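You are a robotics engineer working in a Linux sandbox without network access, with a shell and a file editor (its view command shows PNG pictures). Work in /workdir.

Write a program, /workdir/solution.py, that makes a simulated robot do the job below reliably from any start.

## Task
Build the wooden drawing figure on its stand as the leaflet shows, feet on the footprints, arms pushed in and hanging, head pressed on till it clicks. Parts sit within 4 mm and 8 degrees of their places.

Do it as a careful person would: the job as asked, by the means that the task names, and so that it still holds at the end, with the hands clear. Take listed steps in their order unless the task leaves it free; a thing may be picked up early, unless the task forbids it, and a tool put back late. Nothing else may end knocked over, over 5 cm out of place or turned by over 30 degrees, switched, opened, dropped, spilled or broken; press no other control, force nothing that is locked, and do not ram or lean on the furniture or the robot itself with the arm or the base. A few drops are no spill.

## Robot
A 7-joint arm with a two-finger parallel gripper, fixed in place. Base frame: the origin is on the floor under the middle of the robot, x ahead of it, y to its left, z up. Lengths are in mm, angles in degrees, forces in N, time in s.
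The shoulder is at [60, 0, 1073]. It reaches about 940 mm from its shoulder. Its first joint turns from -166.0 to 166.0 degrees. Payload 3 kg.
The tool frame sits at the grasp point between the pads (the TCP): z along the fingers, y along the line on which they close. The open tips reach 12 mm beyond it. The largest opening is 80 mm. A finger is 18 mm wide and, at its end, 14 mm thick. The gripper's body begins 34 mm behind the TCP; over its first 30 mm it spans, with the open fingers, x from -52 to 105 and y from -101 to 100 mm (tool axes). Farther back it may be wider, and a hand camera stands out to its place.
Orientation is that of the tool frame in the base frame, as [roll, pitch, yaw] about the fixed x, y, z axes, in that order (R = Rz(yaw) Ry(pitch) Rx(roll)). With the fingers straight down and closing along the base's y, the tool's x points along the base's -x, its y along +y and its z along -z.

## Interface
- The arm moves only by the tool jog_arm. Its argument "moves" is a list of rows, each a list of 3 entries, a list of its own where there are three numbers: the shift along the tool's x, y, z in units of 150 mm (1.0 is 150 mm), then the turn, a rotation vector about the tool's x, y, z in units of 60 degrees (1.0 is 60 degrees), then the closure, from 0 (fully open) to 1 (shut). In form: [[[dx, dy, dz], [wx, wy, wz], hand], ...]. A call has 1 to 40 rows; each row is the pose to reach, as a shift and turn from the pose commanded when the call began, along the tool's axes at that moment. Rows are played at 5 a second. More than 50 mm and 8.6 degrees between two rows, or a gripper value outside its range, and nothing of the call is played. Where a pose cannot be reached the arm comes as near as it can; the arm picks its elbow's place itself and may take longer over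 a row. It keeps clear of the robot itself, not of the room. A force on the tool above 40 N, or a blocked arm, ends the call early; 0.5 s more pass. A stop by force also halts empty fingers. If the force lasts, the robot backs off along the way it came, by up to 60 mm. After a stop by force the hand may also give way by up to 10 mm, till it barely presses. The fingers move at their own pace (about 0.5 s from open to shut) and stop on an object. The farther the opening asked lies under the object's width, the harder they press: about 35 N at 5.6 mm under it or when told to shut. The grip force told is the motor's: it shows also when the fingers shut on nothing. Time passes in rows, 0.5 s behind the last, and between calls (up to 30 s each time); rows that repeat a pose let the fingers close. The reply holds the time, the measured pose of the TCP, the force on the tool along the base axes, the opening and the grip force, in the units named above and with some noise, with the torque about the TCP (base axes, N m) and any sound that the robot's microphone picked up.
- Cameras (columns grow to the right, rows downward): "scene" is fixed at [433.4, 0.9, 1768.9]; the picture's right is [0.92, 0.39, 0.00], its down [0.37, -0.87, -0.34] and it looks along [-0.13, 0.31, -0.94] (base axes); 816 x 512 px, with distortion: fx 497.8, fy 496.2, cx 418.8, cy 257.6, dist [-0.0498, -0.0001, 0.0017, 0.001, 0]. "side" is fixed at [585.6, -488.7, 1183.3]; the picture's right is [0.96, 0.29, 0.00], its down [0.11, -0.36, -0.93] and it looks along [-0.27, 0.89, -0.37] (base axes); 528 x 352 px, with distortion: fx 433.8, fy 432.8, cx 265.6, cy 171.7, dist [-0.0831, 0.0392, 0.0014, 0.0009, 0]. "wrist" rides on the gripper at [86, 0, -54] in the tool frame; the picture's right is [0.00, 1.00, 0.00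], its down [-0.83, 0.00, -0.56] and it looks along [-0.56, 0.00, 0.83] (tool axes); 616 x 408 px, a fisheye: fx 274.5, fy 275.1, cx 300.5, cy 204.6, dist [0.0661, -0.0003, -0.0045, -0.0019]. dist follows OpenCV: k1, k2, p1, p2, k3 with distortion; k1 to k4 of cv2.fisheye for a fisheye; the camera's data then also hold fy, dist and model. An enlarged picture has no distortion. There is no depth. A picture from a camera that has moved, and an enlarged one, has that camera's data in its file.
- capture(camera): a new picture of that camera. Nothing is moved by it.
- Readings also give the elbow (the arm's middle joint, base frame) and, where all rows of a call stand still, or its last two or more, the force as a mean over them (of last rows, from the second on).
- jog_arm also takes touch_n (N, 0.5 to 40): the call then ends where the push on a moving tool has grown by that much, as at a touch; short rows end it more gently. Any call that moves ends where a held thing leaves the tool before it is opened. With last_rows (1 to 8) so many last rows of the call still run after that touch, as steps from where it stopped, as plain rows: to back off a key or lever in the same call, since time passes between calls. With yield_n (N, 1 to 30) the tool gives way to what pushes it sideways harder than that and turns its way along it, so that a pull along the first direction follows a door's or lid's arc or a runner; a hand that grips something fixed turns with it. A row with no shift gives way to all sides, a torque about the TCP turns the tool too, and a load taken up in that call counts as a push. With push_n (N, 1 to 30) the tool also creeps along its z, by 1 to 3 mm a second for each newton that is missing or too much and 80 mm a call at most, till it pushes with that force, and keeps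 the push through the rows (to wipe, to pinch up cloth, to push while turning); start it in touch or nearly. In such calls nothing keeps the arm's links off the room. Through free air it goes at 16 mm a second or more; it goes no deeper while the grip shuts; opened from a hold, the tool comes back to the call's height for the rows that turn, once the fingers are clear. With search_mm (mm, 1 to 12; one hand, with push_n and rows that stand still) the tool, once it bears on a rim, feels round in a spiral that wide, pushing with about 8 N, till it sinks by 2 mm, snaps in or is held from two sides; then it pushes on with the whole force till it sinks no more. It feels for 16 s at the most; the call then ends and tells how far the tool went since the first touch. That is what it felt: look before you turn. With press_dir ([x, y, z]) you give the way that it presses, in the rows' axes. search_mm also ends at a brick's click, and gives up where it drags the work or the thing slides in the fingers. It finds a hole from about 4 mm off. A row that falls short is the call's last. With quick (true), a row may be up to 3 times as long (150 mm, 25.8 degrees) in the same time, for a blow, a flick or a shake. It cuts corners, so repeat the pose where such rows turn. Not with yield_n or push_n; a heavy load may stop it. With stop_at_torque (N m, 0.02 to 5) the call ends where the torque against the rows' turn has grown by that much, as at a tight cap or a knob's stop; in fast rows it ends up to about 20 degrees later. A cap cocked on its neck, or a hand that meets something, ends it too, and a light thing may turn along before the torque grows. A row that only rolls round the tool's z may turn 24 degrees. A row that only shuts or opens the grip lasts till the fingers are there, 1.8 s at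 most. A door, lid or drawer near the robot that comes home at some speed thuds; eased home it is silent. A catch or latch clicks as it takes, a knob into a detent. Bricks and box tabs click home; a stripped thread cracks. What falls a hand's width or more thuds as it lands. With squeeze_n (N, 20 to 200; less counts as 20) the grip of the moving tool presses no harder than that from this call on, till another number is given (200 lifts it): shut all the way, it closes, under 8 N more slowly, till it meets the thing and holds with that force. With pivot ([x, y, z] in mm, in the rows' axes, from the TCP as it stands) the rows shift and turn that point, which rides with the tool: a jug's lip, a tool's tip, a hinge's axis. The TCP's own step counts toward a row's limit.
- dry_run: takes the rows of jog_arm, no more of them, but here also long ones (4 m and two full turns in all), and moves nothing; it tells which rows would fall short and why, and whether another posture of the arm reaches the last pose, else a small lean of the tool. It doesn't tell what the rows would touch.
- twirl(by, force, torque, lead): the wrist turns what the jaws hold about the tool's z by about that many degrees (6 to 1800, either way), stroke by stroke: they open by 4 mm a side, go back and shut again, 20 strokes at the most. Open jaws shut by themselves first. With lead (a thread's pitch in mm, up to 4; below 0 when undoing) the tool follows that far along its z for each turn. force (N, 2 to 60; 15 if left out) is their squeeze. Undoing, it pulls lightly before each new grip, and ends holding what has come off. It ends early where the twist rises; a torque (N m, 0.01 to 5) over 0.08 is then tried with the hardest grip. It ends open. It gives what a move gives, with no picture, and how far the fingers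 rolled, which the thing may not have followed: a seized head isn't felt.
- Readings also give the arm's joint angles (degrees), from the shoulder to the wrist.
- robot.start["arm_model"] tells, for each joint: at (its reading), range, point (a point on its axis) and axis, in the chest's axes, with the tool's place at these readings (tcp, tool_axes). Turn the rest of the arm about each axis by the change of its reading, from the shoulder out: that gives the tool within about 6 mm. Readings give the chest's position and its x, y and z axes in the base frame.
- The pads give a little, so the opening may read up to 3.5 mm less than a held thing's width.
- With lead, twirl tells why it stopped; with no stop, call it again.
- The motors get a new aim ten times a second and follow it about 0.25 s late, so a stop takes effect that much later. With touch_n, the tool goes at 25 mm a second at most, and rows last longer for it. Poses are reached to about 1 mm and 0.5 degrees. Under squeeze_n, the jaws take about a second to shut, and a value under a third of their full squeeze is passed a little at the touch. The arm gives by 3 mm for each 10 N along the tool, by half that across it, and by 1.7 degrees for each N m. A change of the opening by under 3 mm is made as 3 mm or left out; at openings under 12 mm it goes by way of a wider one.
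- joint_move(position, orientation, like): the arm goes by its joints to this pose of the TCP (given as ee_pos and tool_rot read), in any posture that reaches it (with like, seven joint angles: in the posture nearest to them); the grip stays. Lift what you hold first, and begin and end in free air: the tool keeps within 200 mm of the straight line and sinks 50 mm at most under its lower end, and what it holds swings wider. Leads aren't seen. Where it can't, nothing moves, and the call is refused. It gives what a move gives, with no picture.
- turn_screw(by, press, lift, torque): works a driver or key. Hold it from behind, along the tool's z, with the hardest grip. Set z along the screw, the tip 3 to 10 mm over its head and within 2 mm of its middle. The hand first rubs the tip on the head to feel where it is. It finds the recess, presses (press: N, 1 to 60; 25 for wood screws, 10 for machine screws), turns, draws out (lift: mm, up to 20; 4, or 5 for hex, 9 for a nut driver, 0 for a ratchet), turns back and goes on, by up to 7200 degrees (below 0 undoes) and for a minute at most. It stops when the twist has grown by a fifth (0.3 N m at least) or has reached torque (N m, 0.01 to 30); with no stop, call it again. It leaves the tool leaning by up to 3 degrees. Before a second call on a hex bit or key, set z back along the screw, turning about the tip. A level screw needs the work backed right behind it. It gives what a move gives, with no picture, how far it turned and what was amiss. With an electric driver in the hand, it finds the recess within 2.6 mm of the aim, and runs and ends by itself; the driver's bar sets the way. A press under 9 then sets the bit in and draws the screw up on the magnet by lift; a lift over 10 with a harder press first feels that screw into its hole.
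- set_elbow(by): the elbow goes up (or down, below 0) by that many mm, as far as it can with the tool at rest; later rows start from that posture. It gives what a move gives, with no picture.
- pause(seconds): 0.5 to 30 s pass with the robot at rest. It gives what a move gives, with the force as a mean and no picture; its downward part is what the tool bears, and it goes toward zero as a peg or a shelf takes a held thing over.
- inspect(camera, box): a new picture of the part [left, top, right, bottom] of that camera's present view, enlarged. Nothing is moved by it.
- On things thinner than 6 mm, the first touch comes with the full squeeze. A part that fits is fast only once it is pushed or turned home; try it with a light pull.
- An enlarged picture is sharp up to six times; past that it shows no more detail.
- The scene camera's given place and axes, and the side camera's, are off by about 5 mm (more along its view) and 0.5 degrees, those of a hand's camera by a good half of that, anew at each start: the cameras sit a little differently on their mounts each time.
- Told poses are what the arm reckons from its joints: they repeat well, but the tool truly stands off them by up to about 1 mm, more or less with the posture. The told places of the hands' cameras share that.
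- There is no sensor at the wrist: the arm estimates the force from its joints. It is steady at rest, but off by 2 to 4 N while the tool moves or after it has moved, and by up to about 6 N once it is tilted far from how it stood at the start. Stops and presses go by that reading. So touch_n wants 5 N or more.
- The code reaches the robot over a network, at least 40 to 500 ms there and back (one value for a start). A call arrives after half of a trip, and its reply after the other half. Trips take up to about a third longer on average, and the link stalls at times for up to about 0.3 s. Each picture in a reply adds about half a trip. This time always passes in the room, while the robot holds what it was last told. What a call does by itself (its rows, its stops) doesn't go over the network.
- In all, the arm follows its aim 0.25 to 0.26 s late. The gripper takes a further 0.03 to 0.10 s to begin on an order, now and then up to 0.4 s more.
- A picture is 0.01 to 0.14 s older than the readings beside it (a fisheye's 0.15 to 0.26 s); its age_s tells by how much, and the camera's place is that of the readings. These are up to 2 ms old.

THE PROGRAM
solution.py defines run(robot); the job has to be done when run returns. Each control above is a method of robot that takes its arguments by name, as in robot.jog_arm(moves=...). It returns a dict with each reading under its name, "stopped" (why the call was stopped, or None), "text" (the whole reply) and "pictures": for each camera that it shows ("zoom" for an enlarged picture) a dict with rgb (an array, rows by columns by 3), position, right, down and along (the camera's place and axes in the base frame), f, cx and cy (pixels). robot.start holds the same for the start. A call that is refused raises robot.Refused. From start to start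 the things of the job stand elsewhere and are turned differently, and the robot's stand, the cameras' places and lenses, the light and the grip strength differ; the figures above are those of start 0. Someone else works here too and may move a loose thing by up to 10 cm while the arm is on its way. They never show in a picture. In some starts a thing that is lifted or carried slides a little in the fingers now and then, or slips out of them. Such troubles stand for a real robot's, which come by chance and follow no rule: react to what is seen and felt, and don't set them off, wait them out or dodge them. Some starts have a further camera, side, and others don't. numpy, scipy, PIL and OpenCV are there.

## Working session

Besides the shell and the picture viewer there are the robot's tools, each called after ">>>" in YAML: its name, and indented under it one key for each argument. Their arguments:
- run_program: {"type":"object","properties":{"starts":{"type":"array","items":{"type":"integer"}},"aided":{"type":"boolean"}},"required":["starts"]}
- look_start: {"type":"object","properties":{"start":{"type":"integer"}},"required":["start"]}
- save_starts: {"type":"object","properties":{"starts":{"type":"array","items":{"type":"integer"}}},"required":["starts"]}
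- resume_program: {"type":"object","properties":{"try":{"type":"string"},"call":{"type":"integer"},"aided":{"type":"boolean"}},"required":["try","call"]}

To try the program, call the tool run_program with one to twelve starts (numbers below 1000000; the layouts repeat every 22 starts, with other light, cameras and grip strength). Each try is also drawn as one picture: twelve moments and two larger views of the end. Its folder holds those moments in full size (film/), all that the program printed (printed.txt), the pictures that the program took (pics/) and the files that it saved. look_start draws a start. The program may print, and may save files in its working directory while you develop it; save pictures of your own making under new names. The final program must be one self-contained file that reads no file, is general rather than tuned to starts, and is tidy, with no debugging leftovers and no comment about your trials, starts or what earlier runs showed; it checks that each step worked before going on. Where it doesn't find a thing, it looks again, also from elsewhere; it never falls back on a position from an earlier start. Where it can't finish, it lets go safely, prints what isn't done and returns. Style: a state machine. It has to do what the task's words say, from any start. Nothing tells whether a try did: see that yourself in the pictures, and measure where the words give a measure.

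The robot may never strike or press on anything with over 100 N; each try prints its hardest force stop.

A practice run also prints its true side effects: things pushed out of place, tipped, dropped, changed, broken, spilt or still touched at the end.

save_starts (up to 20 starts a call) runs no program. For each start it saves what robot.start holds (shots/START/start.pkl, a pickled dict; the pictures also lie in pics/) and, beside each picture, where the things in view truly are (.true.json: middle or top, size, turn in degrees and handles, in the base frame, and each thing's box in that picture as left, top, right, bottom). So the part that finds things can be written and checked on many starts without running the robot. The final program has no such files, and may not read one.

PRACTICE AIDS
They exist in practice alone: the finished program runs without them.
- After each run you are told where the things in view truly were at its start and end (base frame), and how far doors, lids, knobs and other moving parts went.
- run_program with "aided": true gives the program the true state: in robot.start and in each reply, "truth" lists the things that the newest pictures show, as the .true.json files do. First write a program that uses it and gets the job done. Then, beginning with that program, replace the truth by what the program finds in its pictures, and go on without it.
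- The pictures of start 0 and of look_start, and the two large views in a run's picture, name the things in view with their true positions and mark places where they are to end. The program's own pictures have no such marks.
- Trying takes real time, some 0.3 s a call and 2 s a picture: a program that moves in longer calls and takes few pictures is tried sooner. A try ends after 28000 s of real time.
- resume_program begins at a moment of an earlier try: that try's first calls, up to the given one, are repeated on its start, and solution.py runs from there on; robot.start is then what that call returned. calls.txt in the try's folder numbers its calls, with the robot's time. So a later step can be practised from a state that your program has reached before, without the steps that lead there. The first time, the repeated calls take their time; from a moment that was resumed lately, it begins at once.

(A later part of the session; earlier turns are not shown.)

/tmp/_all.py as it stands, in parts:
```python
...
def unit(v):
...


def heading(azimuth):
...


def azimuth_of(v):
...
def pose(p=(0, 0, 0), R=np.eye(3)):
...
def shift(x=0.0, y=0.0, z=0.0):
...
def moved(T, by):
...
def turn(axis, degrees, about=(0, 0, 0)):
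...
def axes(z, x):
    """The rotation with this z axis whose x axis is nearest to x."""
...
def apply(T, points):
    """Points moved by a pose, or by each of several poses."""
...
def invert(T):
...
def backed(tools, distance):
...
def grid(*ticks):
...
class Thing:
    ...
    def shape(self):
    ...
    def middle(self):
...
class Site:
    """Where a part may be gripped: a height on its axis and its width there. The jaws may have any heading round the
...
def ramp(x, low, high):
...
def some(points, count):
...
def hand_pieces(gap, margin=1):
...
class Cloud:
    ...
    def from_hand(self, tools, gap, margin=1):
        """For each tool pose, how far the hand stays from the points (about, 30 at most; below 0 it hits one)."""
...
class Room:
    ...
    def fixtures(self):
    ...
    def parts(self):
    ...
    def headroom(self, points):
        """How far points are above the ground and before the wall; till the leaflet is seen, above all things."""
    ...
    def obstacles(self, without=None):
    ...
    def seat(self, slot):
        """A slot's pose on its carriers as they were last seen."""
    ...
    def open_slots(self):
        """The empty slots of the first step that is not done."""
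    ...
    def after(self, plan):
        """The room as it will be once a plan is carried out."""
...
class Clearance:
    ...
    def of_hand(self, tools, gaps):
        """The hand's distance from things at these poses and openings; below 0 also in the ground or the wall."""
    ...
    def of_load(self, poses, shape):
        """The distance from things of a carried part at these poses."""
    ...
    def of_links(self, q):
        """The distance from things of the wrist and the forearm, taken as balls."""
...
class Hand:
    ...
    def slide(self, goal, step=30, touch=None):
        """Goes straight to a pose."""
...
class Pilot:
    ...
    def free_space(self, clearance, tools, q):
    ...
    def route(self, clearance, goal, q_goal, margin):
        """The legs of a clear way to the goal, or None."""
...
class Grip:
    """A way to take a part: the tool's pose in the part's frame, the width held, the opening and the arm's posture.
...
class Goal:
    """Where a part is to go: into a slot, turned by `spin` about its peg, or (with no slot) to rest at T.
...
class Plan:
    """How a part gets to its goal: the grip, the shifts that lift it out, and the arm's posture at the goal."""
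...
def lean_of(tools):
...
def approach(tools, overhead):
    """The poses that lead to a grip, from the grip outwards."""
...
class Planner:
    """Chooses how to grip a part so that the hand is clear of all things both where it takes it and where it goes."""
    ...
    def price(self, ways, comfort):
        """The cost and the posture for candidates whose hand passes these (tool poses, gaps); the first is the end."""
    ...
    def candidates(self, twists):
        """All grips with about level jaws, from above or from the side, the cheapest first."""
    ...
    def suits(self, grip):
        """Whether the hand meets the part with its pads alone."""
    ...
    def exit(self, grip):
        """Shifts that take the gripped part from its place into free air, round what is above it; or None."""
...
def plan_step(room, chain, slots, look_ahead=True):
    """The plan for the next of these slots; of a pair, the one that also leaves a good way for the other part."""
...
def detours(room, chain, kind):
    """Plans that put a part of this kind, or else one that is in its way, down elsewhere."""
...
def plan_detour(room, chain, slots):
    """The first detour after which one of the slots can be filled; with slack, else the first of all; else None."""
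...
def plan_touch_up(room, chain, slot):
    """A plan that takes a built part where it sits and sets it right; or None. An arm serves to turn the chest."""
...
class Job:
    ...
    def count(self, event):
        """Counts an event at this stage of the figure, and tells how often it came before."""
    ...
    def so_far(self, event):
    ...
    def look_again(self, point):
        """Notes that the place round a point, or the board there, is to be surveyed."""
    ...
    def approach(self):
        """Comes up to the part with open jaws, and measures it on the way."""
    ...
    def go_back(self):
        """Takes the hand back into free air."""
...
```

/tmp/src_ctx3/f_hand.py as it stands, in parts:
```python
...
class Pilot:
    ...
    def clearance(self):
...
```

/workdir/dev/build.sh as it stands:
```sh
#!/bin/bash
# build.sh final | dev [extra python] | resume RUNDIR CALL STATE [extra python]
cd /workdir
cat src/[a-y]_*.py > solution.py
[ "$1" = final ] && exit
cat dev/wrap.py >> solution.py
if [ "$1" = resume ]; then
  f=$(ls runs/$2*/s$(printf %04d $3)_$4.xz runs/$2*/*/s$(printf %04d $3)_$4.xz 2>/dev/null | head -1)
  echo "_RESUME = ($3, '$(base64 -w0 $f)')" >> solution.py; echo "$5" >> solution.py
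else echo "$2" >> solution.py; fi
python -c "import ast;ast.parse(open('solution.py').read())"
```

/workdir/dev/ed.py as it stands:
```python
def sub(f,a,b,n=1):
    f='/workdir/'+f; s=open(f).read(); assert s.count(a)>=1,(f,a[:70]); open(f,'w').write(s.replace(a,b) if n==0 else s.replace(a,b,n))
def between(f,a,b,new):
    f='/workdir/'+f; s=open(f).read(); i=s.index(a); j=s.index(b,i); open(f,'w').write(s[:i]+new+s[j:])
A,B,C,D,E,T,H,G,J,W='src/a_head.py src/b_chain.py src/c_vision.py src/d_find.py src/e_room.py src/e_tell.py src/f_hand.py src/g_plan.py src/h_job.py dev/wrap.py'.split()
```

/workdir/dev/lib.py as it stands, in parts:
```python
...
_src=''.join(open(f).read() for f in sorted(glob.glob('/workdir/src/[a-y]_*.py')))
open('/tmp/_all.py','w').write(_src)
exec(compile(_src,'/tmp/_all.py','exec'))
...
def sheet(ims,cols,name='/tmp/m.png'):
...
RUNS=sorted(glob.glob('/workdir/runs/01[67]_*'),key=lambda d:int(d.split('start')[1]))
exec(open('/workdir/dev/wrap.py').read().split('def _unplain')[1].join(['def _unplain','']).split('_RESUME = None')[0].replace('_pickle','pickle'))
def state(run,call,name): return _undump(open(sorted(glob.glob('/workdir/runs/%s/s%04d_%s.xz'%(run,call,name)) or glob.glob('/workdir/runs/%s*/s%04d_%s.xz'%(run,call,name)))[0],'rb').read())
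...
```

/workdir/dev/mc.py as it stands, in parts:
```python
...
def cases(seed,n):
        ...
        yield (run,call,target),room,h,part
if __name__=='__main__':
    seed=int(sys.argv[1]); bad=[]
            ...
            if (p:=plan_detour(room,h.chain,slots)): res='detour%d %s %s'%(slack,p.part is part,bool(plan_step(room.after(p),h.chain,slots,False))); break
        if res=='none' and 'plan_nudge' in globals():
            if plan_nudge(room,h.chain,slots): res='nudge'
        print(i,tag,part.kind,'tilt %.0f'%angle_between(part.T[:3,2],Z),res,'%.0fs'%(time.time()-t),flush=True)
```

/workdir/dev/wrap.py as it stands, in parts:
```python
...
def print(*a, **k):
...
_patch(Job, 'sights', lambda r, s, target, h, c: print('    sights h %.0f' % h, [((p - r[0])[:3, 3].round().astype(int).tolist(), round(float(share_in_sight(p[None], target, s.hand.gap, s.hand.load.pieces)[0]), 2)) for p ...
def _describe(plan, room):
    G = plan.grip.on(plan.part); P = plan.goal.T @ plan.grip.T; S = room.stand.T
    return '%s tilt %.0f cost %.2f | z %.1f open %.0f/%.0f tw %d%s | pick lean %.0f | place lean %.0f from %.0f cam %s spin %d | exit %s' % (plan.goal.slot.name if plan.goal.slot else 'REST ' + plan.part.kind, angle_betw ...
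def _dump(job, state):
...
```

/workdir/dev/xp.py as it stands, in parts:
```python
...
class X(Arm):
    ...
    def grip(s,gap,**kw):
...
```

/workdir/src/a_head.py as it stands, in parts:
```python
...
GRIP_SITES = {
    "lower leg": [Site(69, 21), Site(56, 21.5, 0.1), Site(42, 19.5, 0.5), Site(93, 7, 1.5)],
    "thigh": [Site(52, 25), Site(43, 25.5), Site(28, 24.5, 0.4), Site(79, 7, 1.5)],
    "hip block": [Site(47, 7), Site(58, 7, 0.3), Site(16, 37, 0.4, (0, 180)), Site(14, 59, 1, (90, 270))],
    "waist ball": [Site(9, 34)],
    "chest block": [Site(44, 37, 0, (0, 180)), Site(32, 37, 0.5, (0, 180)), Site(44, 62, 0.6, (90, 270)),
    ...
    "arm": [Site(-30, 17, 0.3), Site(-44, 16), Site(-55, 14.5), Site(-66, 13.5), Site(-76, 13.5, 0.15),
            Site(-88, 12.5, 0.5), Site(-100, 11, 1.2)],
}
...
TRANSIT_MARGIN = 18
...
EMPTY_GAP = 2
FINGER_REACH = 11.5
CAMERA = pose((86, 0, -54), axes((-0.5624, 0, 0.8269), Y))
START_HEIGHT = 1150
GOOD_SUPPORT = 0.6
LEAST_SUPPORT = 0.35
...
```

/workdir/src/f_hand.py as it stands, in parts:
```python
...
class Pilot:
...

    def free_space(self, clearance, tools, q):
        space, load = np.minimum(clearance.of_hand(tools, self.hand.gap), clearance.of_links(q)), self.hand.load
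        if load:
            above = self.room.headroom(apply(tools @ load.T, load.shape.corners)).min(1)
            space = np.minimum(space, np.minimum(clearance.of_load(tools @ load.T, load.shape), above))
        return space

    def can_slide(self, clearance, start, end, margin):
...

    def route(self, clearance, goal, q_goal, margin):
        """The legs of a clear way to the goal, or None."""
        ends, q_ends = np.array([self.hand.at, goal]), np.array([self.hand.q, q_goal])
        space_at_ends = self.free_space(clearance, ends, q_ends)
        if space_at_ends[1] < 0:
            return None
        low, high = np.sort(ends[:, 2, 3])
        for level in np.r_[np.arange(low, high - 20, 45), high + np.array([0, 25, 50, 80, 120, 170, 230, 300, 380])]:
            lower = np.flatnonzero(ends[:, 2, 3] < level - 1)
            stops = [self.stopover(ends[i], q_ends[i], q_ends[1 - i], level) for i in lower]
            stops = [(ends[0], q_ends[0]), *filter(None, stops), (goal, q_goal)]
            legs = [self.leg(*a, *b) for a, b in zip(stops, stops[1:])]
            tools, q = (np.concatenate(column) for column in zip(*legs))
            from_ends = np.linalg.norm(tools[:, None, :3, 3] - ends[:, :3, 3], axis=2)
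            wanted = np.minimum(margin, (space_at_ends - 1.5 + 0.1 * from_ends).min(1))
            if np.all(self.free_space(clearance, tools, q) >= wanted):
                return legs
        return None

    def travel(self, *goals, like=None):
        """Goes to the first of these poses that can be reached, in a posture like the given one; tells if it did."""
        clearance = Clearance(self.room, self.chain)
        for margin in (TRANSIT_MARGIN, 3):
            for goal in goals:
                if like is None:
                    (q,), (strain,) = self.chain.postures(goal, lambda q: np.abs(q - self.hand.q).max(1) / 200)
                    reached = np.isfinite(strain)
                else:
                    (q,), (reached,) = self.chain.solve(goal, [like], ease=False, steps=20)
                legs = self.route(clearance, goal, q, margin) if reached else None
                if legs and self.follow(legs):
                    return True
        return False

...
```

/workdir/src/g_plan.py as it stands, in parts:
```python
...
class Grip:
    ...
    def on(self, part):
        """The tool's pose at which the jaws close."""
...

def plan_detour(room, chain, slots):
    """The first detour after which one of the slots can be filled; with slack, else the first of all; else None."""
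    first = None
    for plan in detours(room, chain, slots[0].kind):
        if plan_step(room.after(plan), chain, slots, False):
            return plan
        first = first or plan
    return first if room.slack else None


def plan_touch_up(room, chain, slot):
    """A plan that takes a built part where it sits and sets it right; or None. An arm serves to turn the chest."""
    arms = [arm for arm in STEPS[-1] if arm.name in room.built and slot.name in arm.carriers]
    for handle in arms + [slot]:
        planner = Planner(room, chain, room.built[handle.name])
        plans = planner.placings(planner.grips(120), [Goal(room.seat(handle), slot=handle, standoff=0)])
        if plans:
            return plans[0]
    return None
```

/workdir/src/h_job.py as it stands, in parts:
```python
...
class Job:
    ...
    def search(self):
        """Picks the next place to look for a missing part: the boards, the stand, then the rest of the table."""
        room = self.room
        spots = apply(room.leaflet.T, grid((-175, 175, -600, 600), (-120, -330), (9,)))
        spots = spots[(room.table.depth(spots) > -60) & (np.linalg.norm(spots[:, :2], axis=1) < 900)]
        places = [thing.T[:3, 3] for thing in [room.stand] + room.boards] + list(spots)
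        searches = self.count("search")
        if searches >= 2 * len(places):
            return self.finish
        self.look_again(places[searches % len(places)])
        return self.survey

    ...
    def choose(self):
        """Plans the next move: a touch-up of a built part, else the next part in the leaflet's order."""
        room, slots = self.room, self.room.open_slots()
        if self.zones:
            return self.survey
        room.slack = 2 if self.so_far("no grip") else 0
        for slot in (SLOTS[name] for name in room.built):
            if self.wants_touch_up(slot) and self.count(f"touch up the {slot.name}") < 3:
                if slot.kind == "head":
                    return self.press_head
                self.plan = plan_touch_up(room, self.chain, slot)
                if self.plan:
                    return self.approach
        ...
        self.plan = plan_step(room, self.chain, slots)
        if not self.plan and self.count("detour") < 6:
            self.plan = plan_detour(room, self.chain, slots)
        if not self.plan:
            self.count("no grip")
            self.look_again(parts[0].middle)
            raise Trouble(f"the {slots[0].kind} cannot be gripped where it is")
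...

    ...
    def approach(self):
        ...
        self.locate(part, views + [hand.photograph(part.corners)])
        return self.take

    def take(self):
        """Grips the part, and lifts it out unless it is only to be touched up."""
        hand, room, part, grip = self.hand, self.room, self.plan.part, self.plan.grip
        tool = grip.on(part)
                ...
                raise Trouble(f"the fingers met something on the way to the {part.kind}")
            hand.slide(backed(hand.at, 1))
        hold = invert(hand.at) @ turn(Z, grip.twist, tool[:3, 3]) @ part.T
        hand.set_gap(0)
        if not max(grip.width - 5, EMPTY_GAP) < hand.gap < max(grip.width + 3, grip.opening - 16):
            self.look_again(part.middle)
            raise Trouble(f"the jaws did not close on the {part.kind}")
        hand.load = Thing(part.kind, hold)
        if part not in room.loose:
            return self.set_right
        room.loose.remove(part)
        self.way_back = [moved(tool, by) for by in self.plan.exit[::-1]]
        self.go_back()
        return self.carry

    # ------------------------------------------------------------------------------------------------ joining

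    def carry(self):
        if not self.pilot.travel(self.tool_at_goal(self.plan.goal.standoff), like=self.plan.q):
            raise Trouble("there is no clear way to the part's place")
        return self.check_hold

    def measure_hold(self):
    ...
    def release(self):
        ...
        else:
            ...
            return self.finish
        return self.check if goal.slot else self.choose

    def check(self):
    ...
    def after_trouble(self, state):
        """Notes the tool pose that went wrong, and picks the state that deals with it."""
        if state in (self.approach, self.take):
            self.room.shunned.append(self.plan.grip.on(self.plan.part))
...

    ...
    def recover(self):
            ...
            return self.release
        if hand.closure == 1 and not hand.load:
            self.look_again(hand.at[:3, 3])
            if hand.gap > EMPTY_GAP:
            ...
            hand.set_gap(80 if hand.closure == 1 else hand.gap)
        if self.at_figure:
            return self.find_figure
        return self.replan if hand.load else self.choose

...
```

```bash
cd /workdir; cp -r src /tmp/src_038; grep -n "TRANSIT_MARGIN\|free_space" src/*.py dev/wrap.py; cat > /tmp/e1.py <<'E'
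import sys; sys.path.insert(0,'/workdir/dev')
from ed import *
sub(H,'''    def free_space(self, clearance, tools, q):
        space, load = np.minimum(clearance.of_hand(tools, self.hand.gap), clearance.of_links(q)), self.hand.load
        if load:
            above = self.room.headroom(apply(tools @ load.T, load.shape.corners)).min(1)
            space = np.minimum(space, np.minimum(clearance.of_load(tools @ load.T, load.shape), above))
        return space
''','''    def free_space(self, clearance, tools, q, caution=1):
        """The room round the robot and its load. The load may have slid: its room is divided by `caution`."""
        space, load = np.minimum(clearance.of_hand(tools, self.hand.gap), clearance.of_links(q)), self.hand.load
        if load:
            above = self.room.headroom(apply(tools @ load.T, load.shape.corners)).min(1)
            space = np.minimum(space, np.minimum(clearance.of_load(tools @ load.T, load.shape) / caution, above))
        return space
''')
sub(H,'''    def route(self, clearance, goal, q_goal, margin):''','''    def route(self, clearance, goal, q_goal, margin, caution):''')
sub(H,'''self.free_space(clearance, ends, q_ends)''','''self.free_space(clearance, ends, q_ends, caution)''')
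sub(H,'''np.all(self.free_space(clearance, tools, q) >= wanted)''','''np.all(self.free_space(clearance, tools, q, caution) >= wanted)''')
sub(H,'''        for margin in (TRANSIT_MARGIN, 3):''','''        for margin, caution in ((28, 2), (TRANSIT_MARGIN, 1.5), (3, 1)):''')
sub(H,'''self.route(clearance, goal, q, margin) if''','''self.route(clearance, goal, q, margin, caution) if''')
sub(A,'''Site(42, 19.5, 0.5), Site(93, 7, 1.5)],''','''Site(42, 19.5, 0.5), Site(93, 7, 1.5), Site(96, 7, 2.5)],''')
sub(A,'''Site(28, 24.5, 0.4), Site(79, 7, 1.5)],''','''Site(28, 24.5, 0.4), Site(79, 7, 1.5), Site(82, 7, 2.5)],''')
between(G,'def plan_detour(','def plan_touch_up(','''def plan_detour(room, chain, slots):
    """The first detour after which one of the slots can be filled; or None."""
    return next((plan for plan in detours(room, chain, slots[0].kind)
                 if plan_step(room.after(plan), chain, slots, False)), None)


def ways_into_open(room, part):
    """Straight shifts that take a part farther from things and steps and past none, with what each of them gains."""
    rims = [board.skin[board.skin[:, 2] < board.T[2, 3] - 4] for board in room.boards]
    tree, lengths = cKDTree(np.vstack([room.obstacles(part), *rims])), np.arange(0, 111, 10)
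    for azimuth in range(0, 360, 10):
        shifts = np.outer(lengths, heading(azimuth))
        space = tree.query(some(part.skin, 300) + shifts[:, None])[0].min(1)
        overhead, depth = tree.query(part.middle + shifts + 70 * Z)[0], room.table.depth(part.middle + shifts)
        clear = np.logical_and.accumulate((space > min(space[0] - 1, 8)) & (depth >= min(depth[0], 70)))
        merit = (np.minimum(space, 35) + 0.3 * np.minimum(overhead, 120) - 0.05 * lengths)[clear]
        for stop in {merit.argmax(), merit[:6].argmax()} - {0, 1}:
            yield shifts[stop], merit[stop] - merit[0]


def plan_nudge(room, chain, part):
    """A plan that pushes a part into the open with the shut fingertips, from behind its middle; or None."""
    planner, skin, plans = Planner(room, chain, part), part.skin, []
    centre, tips = apply(part.T, part.shape.inside.mean(0)), np.vstack(hand_pieces(NUDGE_GAP))
    leans = [(0, 0), (20, 0.2), (-20, 0.2), (40, 0.5), (-40, 0.5)]
    for by, gain in ways_into_open(room, part):
        local = (skin - centre) @ axes(Z, by)
        lane = local[np.abs(local[:, 1]) < 12]
        spot = centre + unit(by) * (lane[:, 0].min() - NUDGE_RUN_UP)
        attitudes = [pose(R=axes(-Z, turn(Z, yaw)[:3, :3] @ by)) for yaw in range(0, 360, 90)]
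        starts = np.array([moved(T @ turn(Y, lean) @ shift(z=-FINGER_REACH), spot)
                           for T in attitudes for lean, _ in leans])
        way = by + unit(by) * (NUDGE_RUN_UP - 12)
        above = np.min([room.headroom(apply(moved(starts, way * share), tips)) for share in (0, 0.3, 0.6, 1)], (0, 2))
        starts[:, 2, 3] -= above - 0.1
        usable = (spot[2] - above < centre[2] + lane[:, 2].max() - 4) & (above < 30)
        usable &= planner.skin.from_hand(invert(part.T) @ starts, NUDGE_GAP) >= 0
        ways = approach(starts[usable], True) + [moved(starts[usable], way * share) for share in (0.25, 0.5, 0.75, 1)]
        costs, postures = planner.price([(tools, np.full(len(tools), NUDGE_GAP)) for tools in ways], 10)
        costs += np.tile([cost for _, cost in leans], len(attitudes))[usable] - gain / 10
        plans += [Plan(part, Grip(invert(part.T) @ start, 0, NUDGE_GAP, overhead=True, q=q), Goal(moved(part.T, by)),
                       q, cost, [way]) for start, q, cost in zip(starts[usable], postures, costs) if np.isfinite(cost)]
    return min(plans, key=lambda plan: plan.cost, default=None)


''')
sub(A,'''FINGER_REACH = 11.5
''','''FINGER_REACH = 11.5
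NUDGE_GAP = 1
NUDGE_RUN_UP = 21
''')
E
python3 /tmp/e1.py; cd dev; python3 - <<'E'
s=open('mc.py').read()
s=s.replace("""        if res=='none' and 'plan_nudge' in globals():
            if plan_nudge(room,h.chain,slots): res='nudge'
""","""        for k in range(3):
            if not res.startswith('none'): break
            p=plan_nudge(room,h.chain,part)
            if not p: res+=' NO-NUDGE'+(' blind' if next(detours(room,h.chain,part.kind),None) else ''); break
            part.T=p.goal.T; res+=' nudge%d'%np.linalg.norm(p.exit[0])
            if plan_step(room,h.chain,slots) or plan_detour(room,h.chain,slots): res='ok:'+res
""")
open('mc.py','w').write(s)
E
export OMP_NUM_THREADS=1 OPENBLAS_NUM_THREADS=1
L1=$(grep -E "none|False [0-9]+s" /tmp/mc1.txt | cut -d' ' -f1 | tr '\n' ','); L2=$(grep -E "none|False [0-9]+s" /tmp/mc2.txt | cut -d' ' -f1 | tr '\n' ','); echo $L1 > /tmp/L1; echo $L2 > /tmp/L2
(timeout 570 python3 mc.py 1 80 $L1 > /tmp/mc1b.txt 2>&1 &); timeout 570 python3 mc.py 2 80 $L2 > /tmp/mc2b.txt 2>&1; sleep 3; cat /tmp/mc1b.txt /tmp/mc2b.txt | sed "s/np.str_//g; s/[(')]//g" | cut -c1-150
```

```text
src/a_head.py:275:TRANSIT_MARGIN = 18
src/f_hand.py:118:    def free_space(self, clearance, tools, q):
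src/f_hand.py:129:        return reached.all() and self.free_space(clearance, tools, q).min() >= margin
src/f_hand.py:154:        space_at_ends = self.free_space(clearance, ends, q_ends)
src/f_hand.py:166:            if np.all(self.free_space(clearance, tools, q) >= wanted):
src/f_hand.py:173:        for margin in (TRANSIT_MARGIN, 3):
src/g_plan.py:215:                tight = np.flatnonzero(np.minimum(hand, load)[len(way):] < TRANSIT_MARGIN)
1 037_start10, 87, hanger lower leg tilt 90 ok:none nudge79 16s
6 037_start15, 926, board arm tilt 90 none NO-NUDGE 1s
10 037_start12, 363, stand waist ball tilt 90 none nudge49 nudge119 NO-NUDGE 13s
11 038_start36, 173, stand lower leg tilt 90 ok:none nudge119 9s
13 037_start1, 250, stand thigh tilt 92 direct0 0s
14 038_start24, 137, leaflet lower leg tilt 90 direct2 3s
16 038_start36, 799, stand arm tilt 90 ok:none nudge89 2s
17 038_start22, 361, leaflet waist ball tilt 30 ok:none nudge79 nudge109 2s
20 037_start14, 88, board lower leg tilt 90 ok:none nudge109 14s
21 037_start10, 362, leaflet waist ball tilt 90 none NO-NUDGE 1s
22 036_start7, 185, hanger lower leg tilt 90 none NO-NUDGE blind 19s
23 038_start36, 173, stand lower leg tilt 90 ok:none nudge99 3s
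24 037_start1, 142, stand lower leg tilt 90 ok:none nudge119 nudge39 13s
25 037_start12, 592, hanger arm tilt 90 ok:none nudge28 4s
29 036_start9, 145, leaflet lower leg tilt 90 none NO-NUDGE 2s
31 037_start14, 1434, stand arm tilt 90 none nudge29 NO-NUDGE 7s
36 037_start15, 567, leaflet arm tilt 90 none NO-NUDGE 15s
37 037_start15, 146, stand lower leg tilt 90 ok:none nudge109 1s
50 037_start12, 592, leaflet arm tilt 90 none NO-NUDGE 2s
51 036_start9, 363, stand waist ball tilt 30 none NO-NUDGE 1s
52 038_start24, 248, leaflet thigh tilt 92 none NO-NUDGE 2s
57 036_start3, 681, hanger head tilt 77 none NO-NUDGE blind 6s
59 036_start3, 224, stand lower leg tilt 90 none NO-NUDGE 0s
60 038_start30, 406, hanger waist ball tilt 90 none NO-NUDGE blind 6s
61 038_start24, 708, hanger arm tilt 90 none NO-NUDGE 2s
65 037_start12, 363, stand waist ball tilt 90 none nudge69 NO-NUDGE 2s
69 037_start13, 422, stand chest block tilt 84 none nudge39 NO-NUDGE 3s
72 037_start13, 306, stand hip block tilt 90 ok:none nudge58 5s
78 036_start9, 363, leaflet waist ball tilt 30 none nudge39 NO-NUDGE 2s
79 037_start1, 501, stand head tilt 77 none NO-NUDGE 3s
1 036_start7, 90, leaflet lower leg tilt 90 none NO-NUDGE blind 19s
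6 037_start12, 418, leaflet chest block tilt 84 ok:none nudge29 nudge58 nudge29 9s
7 038_start24, 191, hanger thigh tilt 92 none NO-NUDGE blind 9s
8 038_start22, 361, stand waist ball tilt 90 none nudge29 NO-NUDGE blind 5s
9 036_start9, 363, stand waist ball tilt 90 ok:none nudge118 2s
10 036_start9, 614, stand arm tilt 90 none NO-NUDGE 1s
12 038_start30, 192, hanger thigh tilt 92 none NO-NUDGE blind 30s
17 037_start11, 197, hanger thigh tilt 92 none NO-NUDGE 3s
23 037_start13, 87, board lower leg tilt 90 ok:none nudge119 6s
25 038_start36, 138, hanger lower leg tilt 90 none nudge59 NO-NUDGE blind 26s
31 038_start22, 641, stand arm tilt 90 none NO-NUDGE 1s
37 037_start12, 363, leaflet waist ball tilt 0 none NO-NUDGE 2s
40 038_start22, 197, hanger thigh tilt 92 none NO-NUDGE blind 9s
43 038_start30, 738, board arm tilt 90 none nudge29 NO-NUDGE 53s
45 036_start9, 363, hanger waist ball tilt 90 none NO-NUDGE blind 10s
48 037_start1, 784, stand arm tilt 90 ok:none nudge79 2s
54 037_start10, 87, leaflet lower leg tilt 90 ok:none nudge119 nudge69 17s
56 037_start12, 474, hanger head tilt 77 none NO-NUDGE blind 13s
68 037_start15, 256, hanger thigh tilt 92 none NO-NUDGE blind 22s
69 038_start24, 364, hanger waist ball tilt 30 none NO-NUDGE blind 7s
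70 037_start14, 1267, stand arm tilt 90 none nudge58 NO-NUDGE 40s
75 037_start12, 363, stand waist ball tilt 90 ok:none nudge99 2s
76 036_start9, 145, stand lower leg tilt 90 none NO-NUDGE 0s
79 036_start3, 386, stand thigh tilt 92 none NO-NUDGE 0s
```

```bash
cd /workdir/dev; cat > mcv.py <<'E'
from mc import *
def draw(room,part,txt,plan=None,S=300,R=200):
    im=np.full((S,S,3),255,np.uint8); c=part.middle; k=S/2/R
    px=lambda p:np.c_[S/2-(p[:,1]-c[1])*k,S/2-(p[:,0]-c[0])*k].astype(np.int32)
    g=grid(np.arange(-R,R,4),np.arange(-R,R,4),(0,))+c
    for u in px(g[room.table.depth(g)>0]): cv2.circle(im,tuple(map(int,u)),2,(200,240,200),-1)
    for t,col in [(b,(210,210,210)) for b in room.boards]+[(t,(90,90,90)) for t in room.fixtures()]+[(t,(0,140,255)) for t in room.parts()]+[(part,(0,0,255))]:
        for p in t.pieces: cv2.fillConvexPoly(im,cv2.convexHull(px(p)),col)
    cv2.arrowedLine(im,(S//2,S//2),tuple(map(int,px((c-unit(c*[1,1,0])*180)[None])[0])),(255,150,0),1)
    if plan: 
        a=plan.grip.on(part)[:3,3]; cv2.arrowedLine(im,*[tuple(map(int,u)) for u in px(np.array([a,a+plan.exit[0]]))],(255,0,255),2)
    cv2.putText(im,txt,(2,12),0,0.4,(0,0,0),1); cv2.rectangle(im,(0,0),(S-1,S-1),(0,0,0),1); return im
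if __name__=='__main__':
  ims=[]
  for seed,L in ((1,[6,21,22,29,36,51,57,59,61,79]),(2,[1,7,10,17,31,37,45,56,76,79])):
    for i,(tag,room,h,part) in enumerate(cases(seed,80)):
        if i in L:
            room.slack=2; W=list(ways_into_open(room,part))
            ims.append(draw(room,part,'%d/%d %s r%.0f ways %d'%(seed,i,part.kind,np.linalg.norm(part.middle[:2]),len(W))))
  sheet(ims,5)
E
python3 mcv.py
```

```text
(no output)
```

View /tmp/m.png

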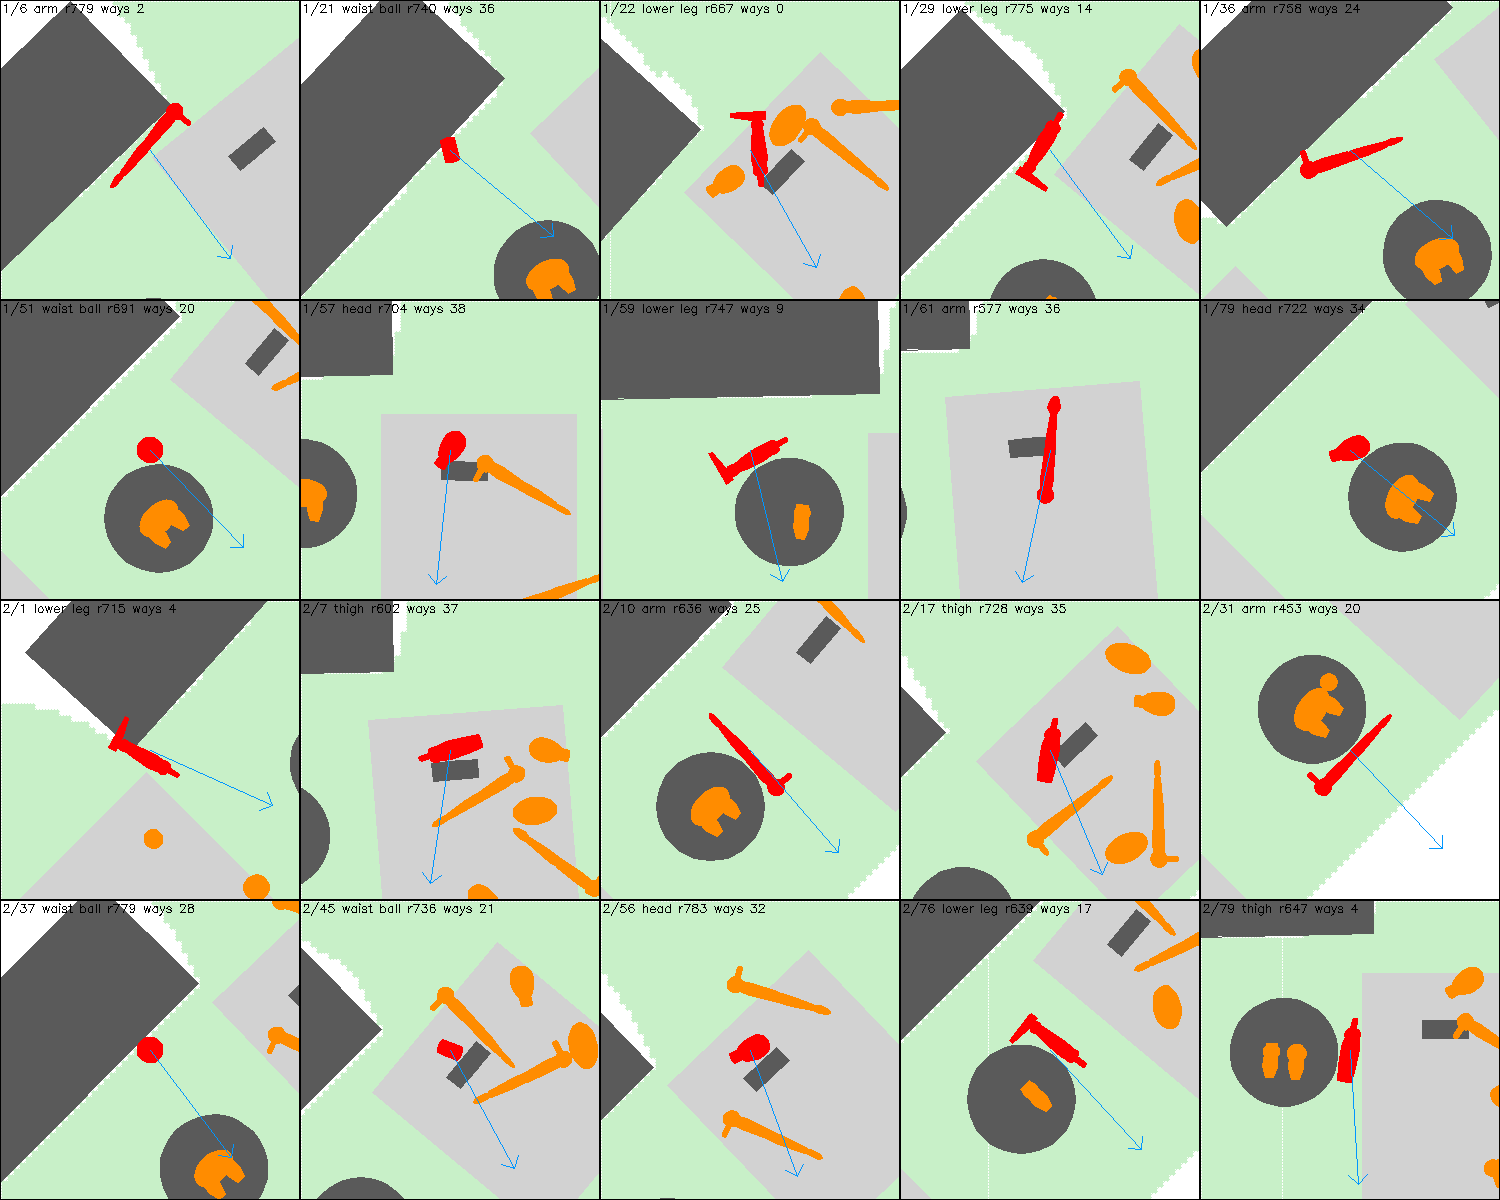

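```bash
cd /workdir/dev; cat > mcd.py <<'E'
from mc import *
import inspect as I
src=open('/tmp/_all.py').read(); s=src[src.index('def plan_nudge'):src.index('def plan_touch_up')]
s=s.replace("        usable &= planner","        N['all']+=len(usable); N['low']+=usable.sum()\n        usable &= planner").replace("        costs, postures = planner.price","""        N['skin']+=usable.sum()
        if usable.any():
            sp=np.array([planner.clearance.of_hand(t,NUDGE_GAP) for t in ways]); N['start']+=(sp[0]>=0).sum(); N['appr']+=(sp[:7].min(0)>=0).sum(); N['way']+=(sp.min(0)>=0).sum()
        costs, postures = planner.price""").replace("        plans +=","        N['ik']+=np.isfinite(costs).sum()\n        plans +=")
exec(s)
for seed,L in ((1,[6,21,22,29,36,51,57,59,61,79]),(2,[1,7,10,17,31,37,45,56,76,79])):
    for i,(tag,room,h,part) in enumerate(cases(seed,80)):
        if i in L:
            room.slack=2; N=Counter(); p=plan_nudge(room,h.chain,part); print(seed,i,tag[2],part.kind,{k:int(v) for k,v in N.items()})
E
python3 mcd.py
```

```text
1 6 board arm {'all': 40, 'low': 32, 'skin': 26, 'start': 0, 'appr': 0, 'way': 0, 'ik': 0}
1 21 leaflet waist ball {'all': 720, 'low': 576, 'skin': 297, 'start': 9, 'appr': 9, 'way': 9, 'ik': 0}
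1 22 hanger lower leg {}
1 29 leaflet lower leg {'all': 280, 'low': 224, 'skin': 162, 'start': 4, 'appr': 4, 'way': 0, 'ik': 0}
1 36 leaflet arm {'all': 480, 'low': 367, 'skin': 313, 'start': 15, 'appr': 15, 'way': 15, 'ik': 0}
1 51 stand waist ball {'all': 400, 'low': 159, 'skin': 142, 'start': 21, 'appr': 15, 'way': 5, 'ik': 0}
1 57 hanger head {'all': 760, 'low': 608, 'skin': 427, 'start': 8, 'appr': 8, 'way': 0, 'ik': 0}
1 59 stand lower leg {'all': 180, 'low': 24, 'skin': 24, 'ik': 0, 'start': 6, 'appr': 6, 'way': 0}
1 61 hanger arm {'all': 720, 'low': 579, 'skin': 361, 'start': 39, 'appr': 35, 'way': 1, 'ik': 0}
1 79 stand head {'all': 680, 'low': 463, 'skin': 424, 'start': 84, 'appr': 82, 'way': 49, 'ik': 0}
2 1 leaflet lower leg {'all': 80, 'low': 60, 'skin': 33, 'start': 1, 'appr': 1, 'way': 0, 'ik': 0}
2 7 hanger thigh {'all': 740, 'low': 592, 'skin': 408, 'start': 24, 'appr': 24, 'way': 0, 'ik': 0}
2 10 stand arm {'all': 500, 'low': 17, 'skin': 17, 'ik': 0, 'start': 8, 'appr': 6, 'way': 0}
2 17 hanger thigh {'all': 700, 'low': 560, 'skin': 366, 'start': 11, 'appr': 11, 'way': 0, 'ik': 0}
2 31 stand arm {'all': 400, 'low': 4, 'skin': 2, 'start': 2, 'appr': 2, 'way': 2, 'ik': 0}
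2 37 leaflet waist ball {'all': 560, 'low': 424, 'skin': 399, 'start': 12, 'appr': 6, 'way': 0, 'ik': 0}
2 45 hanger waist ball {'all': 420, 'low': 336, 'skin': 162, 'start': 0, 'appr': 0, 'way': 0, 'ik': 0}
2 56 hanger head {'all': 640, 'low': 512, 'skin': 328, 'start': 16, 'appr': 11, 'way': 0, 'ik': 0}
2 76 stand lower leg {'all': 340, 'low': 11, 'skin': 11, 'ik': 0, 'start': 4, 'appr': 4, 'way': 2}
2 79 stand thigh {'all': 80, 'low': 31, 'skin': 31, 'start': 8, 'appr': 8, 'way': 1, 'ik': 0}
```

```bash
cd /workdir; cat > /tmp/e2.py <<'E'
import sys; sys.path.insert(0,'/workdir/dev')
from ed import *
sub(A,'''Site(-88, 12.5, 0.5), Site(-100, 11, 1.2)],''','''Site(-88, 12.5, 0.5), Site(-100, 11, 1.2), Site(-118, 8, 3, (90, 270)), Site(-15, 16, 3)],''')
between(G,'def ways_into_open(','def plan_touch_up(','''def ways_into_open(room, part):
    """Straight shifts that take a part farther from things and steps and past none, the most useful first."""
    rims = [board.skin[board.skin[:, 2] < board.T[2, 3] - 4] for board in room.boards]
    tree, lengths, ways = cKDTree(np.vstack([room.obstacles(part), *rims])), np.arange(0, 111, 10), []
    for azimuth in range(0, 360, 10):
        shifts = np.outer(lengths, heading(azimuth))
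        space = tree.query(some(part.skin, 300) + shifts[:, None])[0].min(1)
        overhead, depth = tree.query(part.middle + shifts + 90 * Z)[0], room.table.depth(part.middle + shifts)
        clear = np.logical_and.accumulate((space > min(space[0] - 2, 6)) & (depth >= min(depth[0], 70)))
        merit = (np.minimum(space, 35) + 0.3 * np.minimum(overhead, 160) - 0.05 * lengths)[clear]
        ways += [(merit[i] - merit[0], shifts[i]) for i in {merit[:most].argmax() for most in (4, 7, 12)} if i > 1]
    return [by for _, by in sorted(ways, key=lambda way: -way[0])]


def plan_nudge(room, chain, part):
    """A plan that pushes a part into the open with the shut fingertips, from behind its middle; or None."""
    planner, skin, hand = Planner(room, chain, part), part.skin, np.vstack(hand_pieces(NUDGE_GAP))
    centre = apply(part.T, part.shape.inside.mean(0))
    options = grid((0, 6, -6), range(0, 360, 30), (0, 20, -20, 40, -40, 58, -58))
    tips = np.array([shift(y=aside) @ turn(Z, yaw) @ turn(Y, 180 + lean) @ shift(z=-FINGER_REACH)
                     for aside, yaw, lean in options])
    awkward = np.abs(options) @ [0.05, 0, 0.01] + np.abs(np.sin(np.radians(2 * options[:, 1])))
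    for by in ways_into_open(room, part):
        ahead, push = axes(Z, by), by + unit(by) * (NUDGE_RUN_UP - 14)
        lane = (skin - centre) @ ahead
        lane = lane[np.abs(lane[:, 1]) < 14]
        starts = pose(centre + unit(by) * (lane[:, 0].min() - NUDGE_RUN_UP), ahead) @ tips
        above = np.min([room.headroom(apply(starts, hand) + push * share) for share in np.linspace(0, 1, 7)], (0, 2))
        starts[:, 2, 3] -= above - 0.1
        rows = np.flatnonzero((-above < lane[:, 2].max() - 6) & (above < 30))
        rows = rows[planner.skin.from_hand(invert(part.T) @ starts[rows], NUDGE_GAP, 0.6) >= 0]
        ways = approach(starts[rows], False) + [moved(starts[rows], push * share) for share in (0.25, 0.5, 0.75, 1)]
        costs, postures = planner.price([(tools, np.full(len(rows), NUDGE_GAP)) for tools in ways], 10)
        if np.any(costs < 2.5):
            best = np.argmin(costs + awkward[rows])
            grip = Grip(invert(part.T) @ starts[rows[best]], 0, NUDGE_GAP, q=postures[best])
            return Plan(part, grip, Goal(moved(part.T, by)), grip.q, costs[best], [push])
    return None


''')
sub(A,'NUDGE_RUN_UP = 21','NUDGE_RUN_UP = 23')
E
python3 /tmp/e2.py; cd dev;  cat ../src/b_chain.py | sed -n '30,75p'; export OMP_NUM_THREADS=1 OPENBLAS_NUM_THREADS=1
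L1=$(grep -E " none" /tmp/mc1b.txt | cut -d' ' -f1 | tr '\n' ','); L2=$(grep -E " none" /tmp/mc2b.txt | cut -d' ' -f1 | tr '\n' ',')
(timeout 570 python3 mc.py 1 80 $L1 > /tmp/mc1c.txt 2>&1 &); timeout 570 python3 mc.py 2 80 $L2 > /tmp/mc2c.txt 2>&1; sleep 3; cat /tmp/mc1c.txt /tmp/mc2c.txt | sed "s/np.str_//g; s/[(')]//g" | cut -c1-150
```

```text
        T[:, :3, :3], T[:, :3, 3] = R, t
        return T @ self.tool, np.stack(points, 1), np.stack(directions, 1)

    def strain(self, q):
        """How far a posture is from an easy one, with the elbow up and not far back, and no joint near its end."""
        room = np.minimum(q - self.low, self.high - q)
        elbow_back = -np.sin(np.radians(q[..., 1])) * np.cos(np.radians(q[..., 0]))
        return (np.sum((np.clip(25 - room, 0, None) / 15) ** 2, -1) + (np.clip(elbow_back - 0.5, 0, None) / 0.1) ** 2
                + (q[..., 2] / 70) ** 2 + (q[..., 4] / 130) ** 2)

    def solve(self, goals, seeds, ease=True, steps=45):
        """Angles for each goal from each seed, and whether they reach it."""
        q = np.array(seeds, float)
        goals = np.broadcast_to(goals, (len(q), 4, 4))
        for step in range(steps + 1):
            T, points, directions = self.forward(q)
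            miss = np.hstack([(goals[:, :3, 3] - T[:, :3, 3]) / 300,
                              Rotation.from_matrix(goals[:, :3, :3] @ T[:, :3, :3].transpose(0, 2, 1)).as_rotvec()])
            size = np.linalg.norm(miss, axis=1)
            if step == steps:
                return q, size < 0.002
            Jt = np.concatenate([np.cross(directions, T[:, None, :3, 3] - points) / 300, directions], 2)
            J = Jt.transpose(0, 2, 1)
            inverse = Jt @ np.linalg.inv(J @ Jt + 0.002 * np.eye(6))
            move = np.degrees(inverse @ (miss * np.minimum(1, 0.5 / (size + 1e-9))[:, None])[..., None])[..., 0]
            if ease and step < steps - 8:
                slope = self.strain(q[:, None] + np.eye(7)) - self.strain(q[:, None] - np.eye(7))
                move -= ((np.eye(7) - inverse @ J) @ np.clip(120 * slope, -8, 8)[..., None])[..., 0]
            q = np.clip(q + move, self.low + 2, self.high - 2)

    def postures(self, goals, dislike):
        """The best posture for each goal, by its strain and by `dislike`, and its strain (infinite where none)."""
        goals = np.reshape(goals, (-1, 4, 4))
        wrist = goals[:, :3, 3] - 210 * goals[:, :3, 2] - self.point[0]
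        seeds = np.array([[0, 10, 0, 120, roll, bend, last] for roll, bend in ((0, 50), (80, 60), (-80, 60))
                          for last in (-150, -45, 60)], float)
        q = np.tile(seeds, (len(goals), 1, 1))
        q[:, :, 0] = np.degrees(np.arctan2(wrist[:, 1], wrist[:, 0]))[:, None]
        q, good = self.solve(np.repeat(goals, len(seeds), 0), q.reshape(-1, 7))
        cost = np.where(good, self.strain(q), np.inf).reshape(len(goals), -1)
        best, rows = (cost + dislike(q).reshape(cost.shape)).argmin(1), np.arange(len(goals))
        return q.reshape(len(goals), -1, 7)[rows, best], cost[rows, best]
6 037_start15, 926, board arm tilt 90 none NO-NUDGE 1s
10 037_start12, 363, stand waist ball tilt 90 ok:none nudge118 4s
21 037_start10, 362, leaflet waist ball tilt 90 none NO-NUDGE 3s
22 036_start7, 185, hanger lower leg tilt 90 none NO-NUDGE blind 18s
29 036_start9, 145, leaflet lower leg tilt 90 none NO-NUDGE 3s
31 037_start14, 1434, stand arm tilt 90 none nudge39 nudge49 nudge28 39s
36 037_start15, 567, leaflet arm tilt 90 none NO-NUDGE 16s
50 037_start12, 592, leaflet arm tilt 90 none nudge69 nudge69 NO-NUDGE 9s
51 036_start9, 363, stand waist ball tilt 30 none NO-NUDGE 3s
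52 038_start24, 248, leaflet thigh tilt 92 ok:none nudge59 3s
57 036_start3, 681, hanger head tilt 77 none NO-NUDGE blind 8s
59 036_start3, 224, stand lower leg tilt 90 ok:none nudge69 2s
60 038_start30, 406, hanger waist ball tilt 90 none NO-NUDGE blind 7s
61 038_start24, 708, hanger arm tilt 90 ok:none nudge39 6s
65 037_start12, 363, stand waist ball tilt 90 ok:none nudge59 2s
69 037_start13, 422, stand chest block tilt 84 none nudge39 NO-NUDGE 3s
78 036_start9, 363, leaflet waist ball tilt 30 none nudge39 NO-NUDGE 4s
79 037_start1, 501, stand head tilt 77 none nudge39 nudge49 NO-NUDGE 15s
1 036_start7, 90, leaflet lower leg tilt 90 ok:none nudge69 15s
7 038_start24, 191, hanger thigh tilt 92 none NO-NUDGE blind 12s
8 038_start22, 361, stand waist ball tilt 90 ok:none nudge89 4s
10 036_start9, 614, stand arm tilt 90 ok:none nudge79 3s
12 038_start30, 192, hanger thigh tilt 92 none NO-NUDGE blind 30s
17 037_start11, 197, hanger thigh tilt 92 ok:none nudge39 nudge39 12s
25 038_start36, 138, hanger lower leg tilt 90 none nudge49 NO-NUDGE blind 20s
31 038_start22, 641, stand arm tilt 90 ok:none nudge119 2s
37 037_start12, 363, leaflet waist ball tilt 0 none NO-NUDGE 3s
40 038_start22, 197, hanger thigh tilt 92 ok:none nudge29 10s
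43 038_start30, 738, board arm tilt 90 none nudge29 NO-NUDGE 49s
45 036_start9, 363, hanger waist ball tilt 90 none NO-NUDGE blind 16s
56 037_start12, 474, hanger head tilt 77 none NO-NUDGE blind 15s
68 037_start15, 256, hanger thigh tilt 92 ok:none nudge29 22s
69 038_start24, 364, hanger waist ball tilt 30 none NO-NUDGE blind 10s
70 037_start14, 1267, stand arm tilt 90 none nudge49 NO-NUDGE 48s
76 036_start9, 145, stand lower leg tilt 90 ok:none nudge79 1s
79 036_start3, 386, stand thigh tilt 92 ok:none nudge69 1s
```

```bash
cd /workdir/dev; cat > mce.py <<'E'
from mc import *
for seed,L in ((1,[21,36,51,79,69]),(2,[37,56])):
    for i,(tag,room,h,part) in enumerate(cases(seed,80)):
        if i in L:
            room.slack=2; pl=Planner(room,h.chain,part); c=pl.candidates((0,)); tools=np.array([g.on(part) for g in c]); gaps=np.array([g.opening for g in c])
            sp=pl.clearance.of_hand(tools,gaps); rows=[k for k in np.flatnonzero(sp>=0) if pl.suits(c[k])]
            print(seed,i,part.kind,part.middle.round(),'leaflet',room.leaflet.T[:3,3].round(),round(azimuth_of(room.leaflet.T[:3,1])),'cands',len(c),(sp>=0).sum(),len(rows),'best sp',sp.max().round(1))
            for k in rows[::max(1,len(rows)//5)]:
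                q,s=h.chain.postures(tools[k],lambda q: 9*ramp(pl.clearance.of_links(q),25,0))
                print('    lean %.0f from %.0f xaz %.0f'%(lean_of(tools[k]),azimuth_of(-tools[k][:3,2]),azimuth_of(tools[k][:3,0])),q.round(),s.round(1),'links',pl.clearance.of_links(q).round(),[round(pl.clearance.of_hand(t,gaps[k])[0]) for t in approach(tools[k],False)])
E
python3 mce.py
```

```text
1 21 waist ball [473. 568. 756.] leaflet [415. 639. 739.] 47 cands 108 0 0 best sp -3.3
1 36 arm [495. 574. 749.] leaflet [539. 588. 740.] 44 cands 320 38 38 best sp 5.4
    lean 20 from -71 xaz -71 [[ 41.  51.  11.  95.  21.  27. -79.]] [0.] links [-35.] [0, 9, 18, 32, 32, 32, 32]
    lean 20 from -71 xaz -71 [[ 40.  50.  11.  96.  21.  27. -81.]] [0.1] links [-27.] [2, 12, 22, 32, 32, 32, 32]
    lean 30 from -71 xaz 109 [[38. 51. 14. 96. 40. 25. 82.]] [0.1] links [-27.] [0, 9, 22, 32, 32, 32, 32]
    lean 0 from 69 xaz -71 [[ 50.  51.   0.  90.  -0.  39. -58.]] [0.] links [-53.] [0, 9, 18, 24, 32, 32, 32]
    lean 30 from -71 xaz 109 [[30. 51. 20. 99. 32. 23. 84.]] [0.1] links [1.] [5, 16, 28, 32, 32, 32, 32]
    lean 20 from -71 xaz -71 [[ 39.  49.  11.  98.  22.  26. -82.]] [0.1] links [-18.] [5, 14, 23, 27, 26, 26, 26]Traceback (most recent call last):
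  File "/workdir/dev/mce.py", line 7, in <module>
    print(seed,i,part.kind,part.middle.round(),'leaflet',room.leaflet.T[:3,3].round(),round(azimuth_of(room.leaflet.T[:3,1])),'cands',len(c),(sp>=0).sum(),len(rows),'best sp',sp.max().round(1))
                                                                                                                                                                               ~~~~~~^^
    return umr_maximum(a, axis, None, out, keepdims, initial, where)
ValueError: zero-size array to reduction operation maximum which has no identity
```

```bash
cd /workdir; cat > /tmp/e3.py <<'E'
import sys; sys.path.insert(0,'/workdir/dev')
from ed import *
sub(A,'''    "waist ball": [Site(9, 34)],''','''    "waist ball": [Site(9, 34), *[Site(9, 34.5, 1.5, skew=a) for a in (-30, 30)], Site(9, 18, 3, (0,), 90)],''')
sub(G,'''def plan_touch_up(''','''def plan_last_resort(room, chain, kind, nudge_first):
    """A nudge for a part of this kind or any detour, in the hope of a better grip afterwards; or None."""
    nudges = filter(None, (plan_nudge(room, chain, part) for part in room.loose if part.kind == kind))
    first, second = (nudges, detours(room, chain, kind))[::1 if nudge_first else -1]
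    return next(first, None) or next(second, None)


def plan_touch_up(''')
sub(J,'''        if not self.plan and self.count("detour") < 6:
            self.plan = plan_detour(room, self.chain, slots)
''','''        if not self.plan and self.count("detour") < 6:
            self.plan = plan_detour(room, self.chain, slots)
        if not self.plan and room.slack and (resorts := self.count("last resort")) < 9:
            self.plan = plan_last_resort(room, self.chain, slots[0].kind, resorts % 3 < 2)
''')
sub(J,'''        return self.take

    def take(self):
        """Grips the part, and lifts it out unless it is only to be touched up."""
''','''        return self.reach_in

    def reach_in(self):
        """Takes the fingers gently to their place at the part."""
''')
sub(J,'''            hand.slide(backed(hand.at, 1))
        hold = invert(hand.at) @ turn(Z, grip.twist, tool[:3, 3]) @ part.T
''','''            hand.slide(backed(hand.at, 1))
        return self.take if grip.width else self.nudge

    def nudge(self):
        """Pushes the part out of a tight place, and comes back the same way."""
        hand, plan = self.hand, self.plan
        self.room.shunned.append(hand.at)
        self.way_back.append(hand.at)
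        hand.slide(moved(hand.at, plan.exit[0]), 10, touch=8)
        self.go_back()
        plan.part.T = plan.goal.T
        self.look_again(plan.part.middle)
        return self.find_figure

    def take(self):
        """Grips the part, and lifts it out unless it is only to be touched up."""
        hand, room, part, grip, tool = self.hand, self.room, self.plan.part, self.plan.grip, self.hand.at
        hold = invert(tool) @ turn(Z, grip.twist, tool[:3, 3]) @ part.T
''')
sub(J,'''        if state in (self.approach, self.take):''','''        if state in (self.approach, self.reach_in, self.take):''')
sub(J,'''        return self.check if goal.slot else self.choose
''','''        return self.check
''')
sub(J,'''        if hand.closure == 1 and not hand.load:
            self.look_again(hand.at[:3, 3])''','''        lost = hand.closure == 1 and not hand.load
        if lost:
            self.look_again(hand.at[:3, 3])''')
sub(J,'''        if self.at_figure:
            return self.find_figure''','''        if self.at_figure or lost:
            return self.find_figure''')
sub(J,'''        """Picks the next place to look for a missing part: the boards, the stand, then the rest of the table."""
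        room = self.room
''','''        """Picks the next place to look for a missing part: round the stand, on the boards, then on the rest of the
        table. Once its slot is checked, too: the part may have come along with its carrier."""
        room, slot = self.room, self.room.open_slots()[0]
        if self.so_far("search") == 1 and slot.carriers and not self.count("slot check"):
            room.built[slot.name] = Thing(slot.kind, room.seat(slot))
            return self.check
''')
sub(W,'''def _describe(plan, room):
''','''def _describe(plan, room):
    if not plan.grip.width: return 'NUDGE %s by %s lean %.0f cost %.1f' % (plan.part.kind, plan.exit[0], lean_of(plan.grip.on(plan.part)), plan.cost)
''')
E
python3 /tmp/e3.py; awk 'length>120' src/*.py; dev/build.sh resume 038_start28 665 recover
```

```text
(no output)
```

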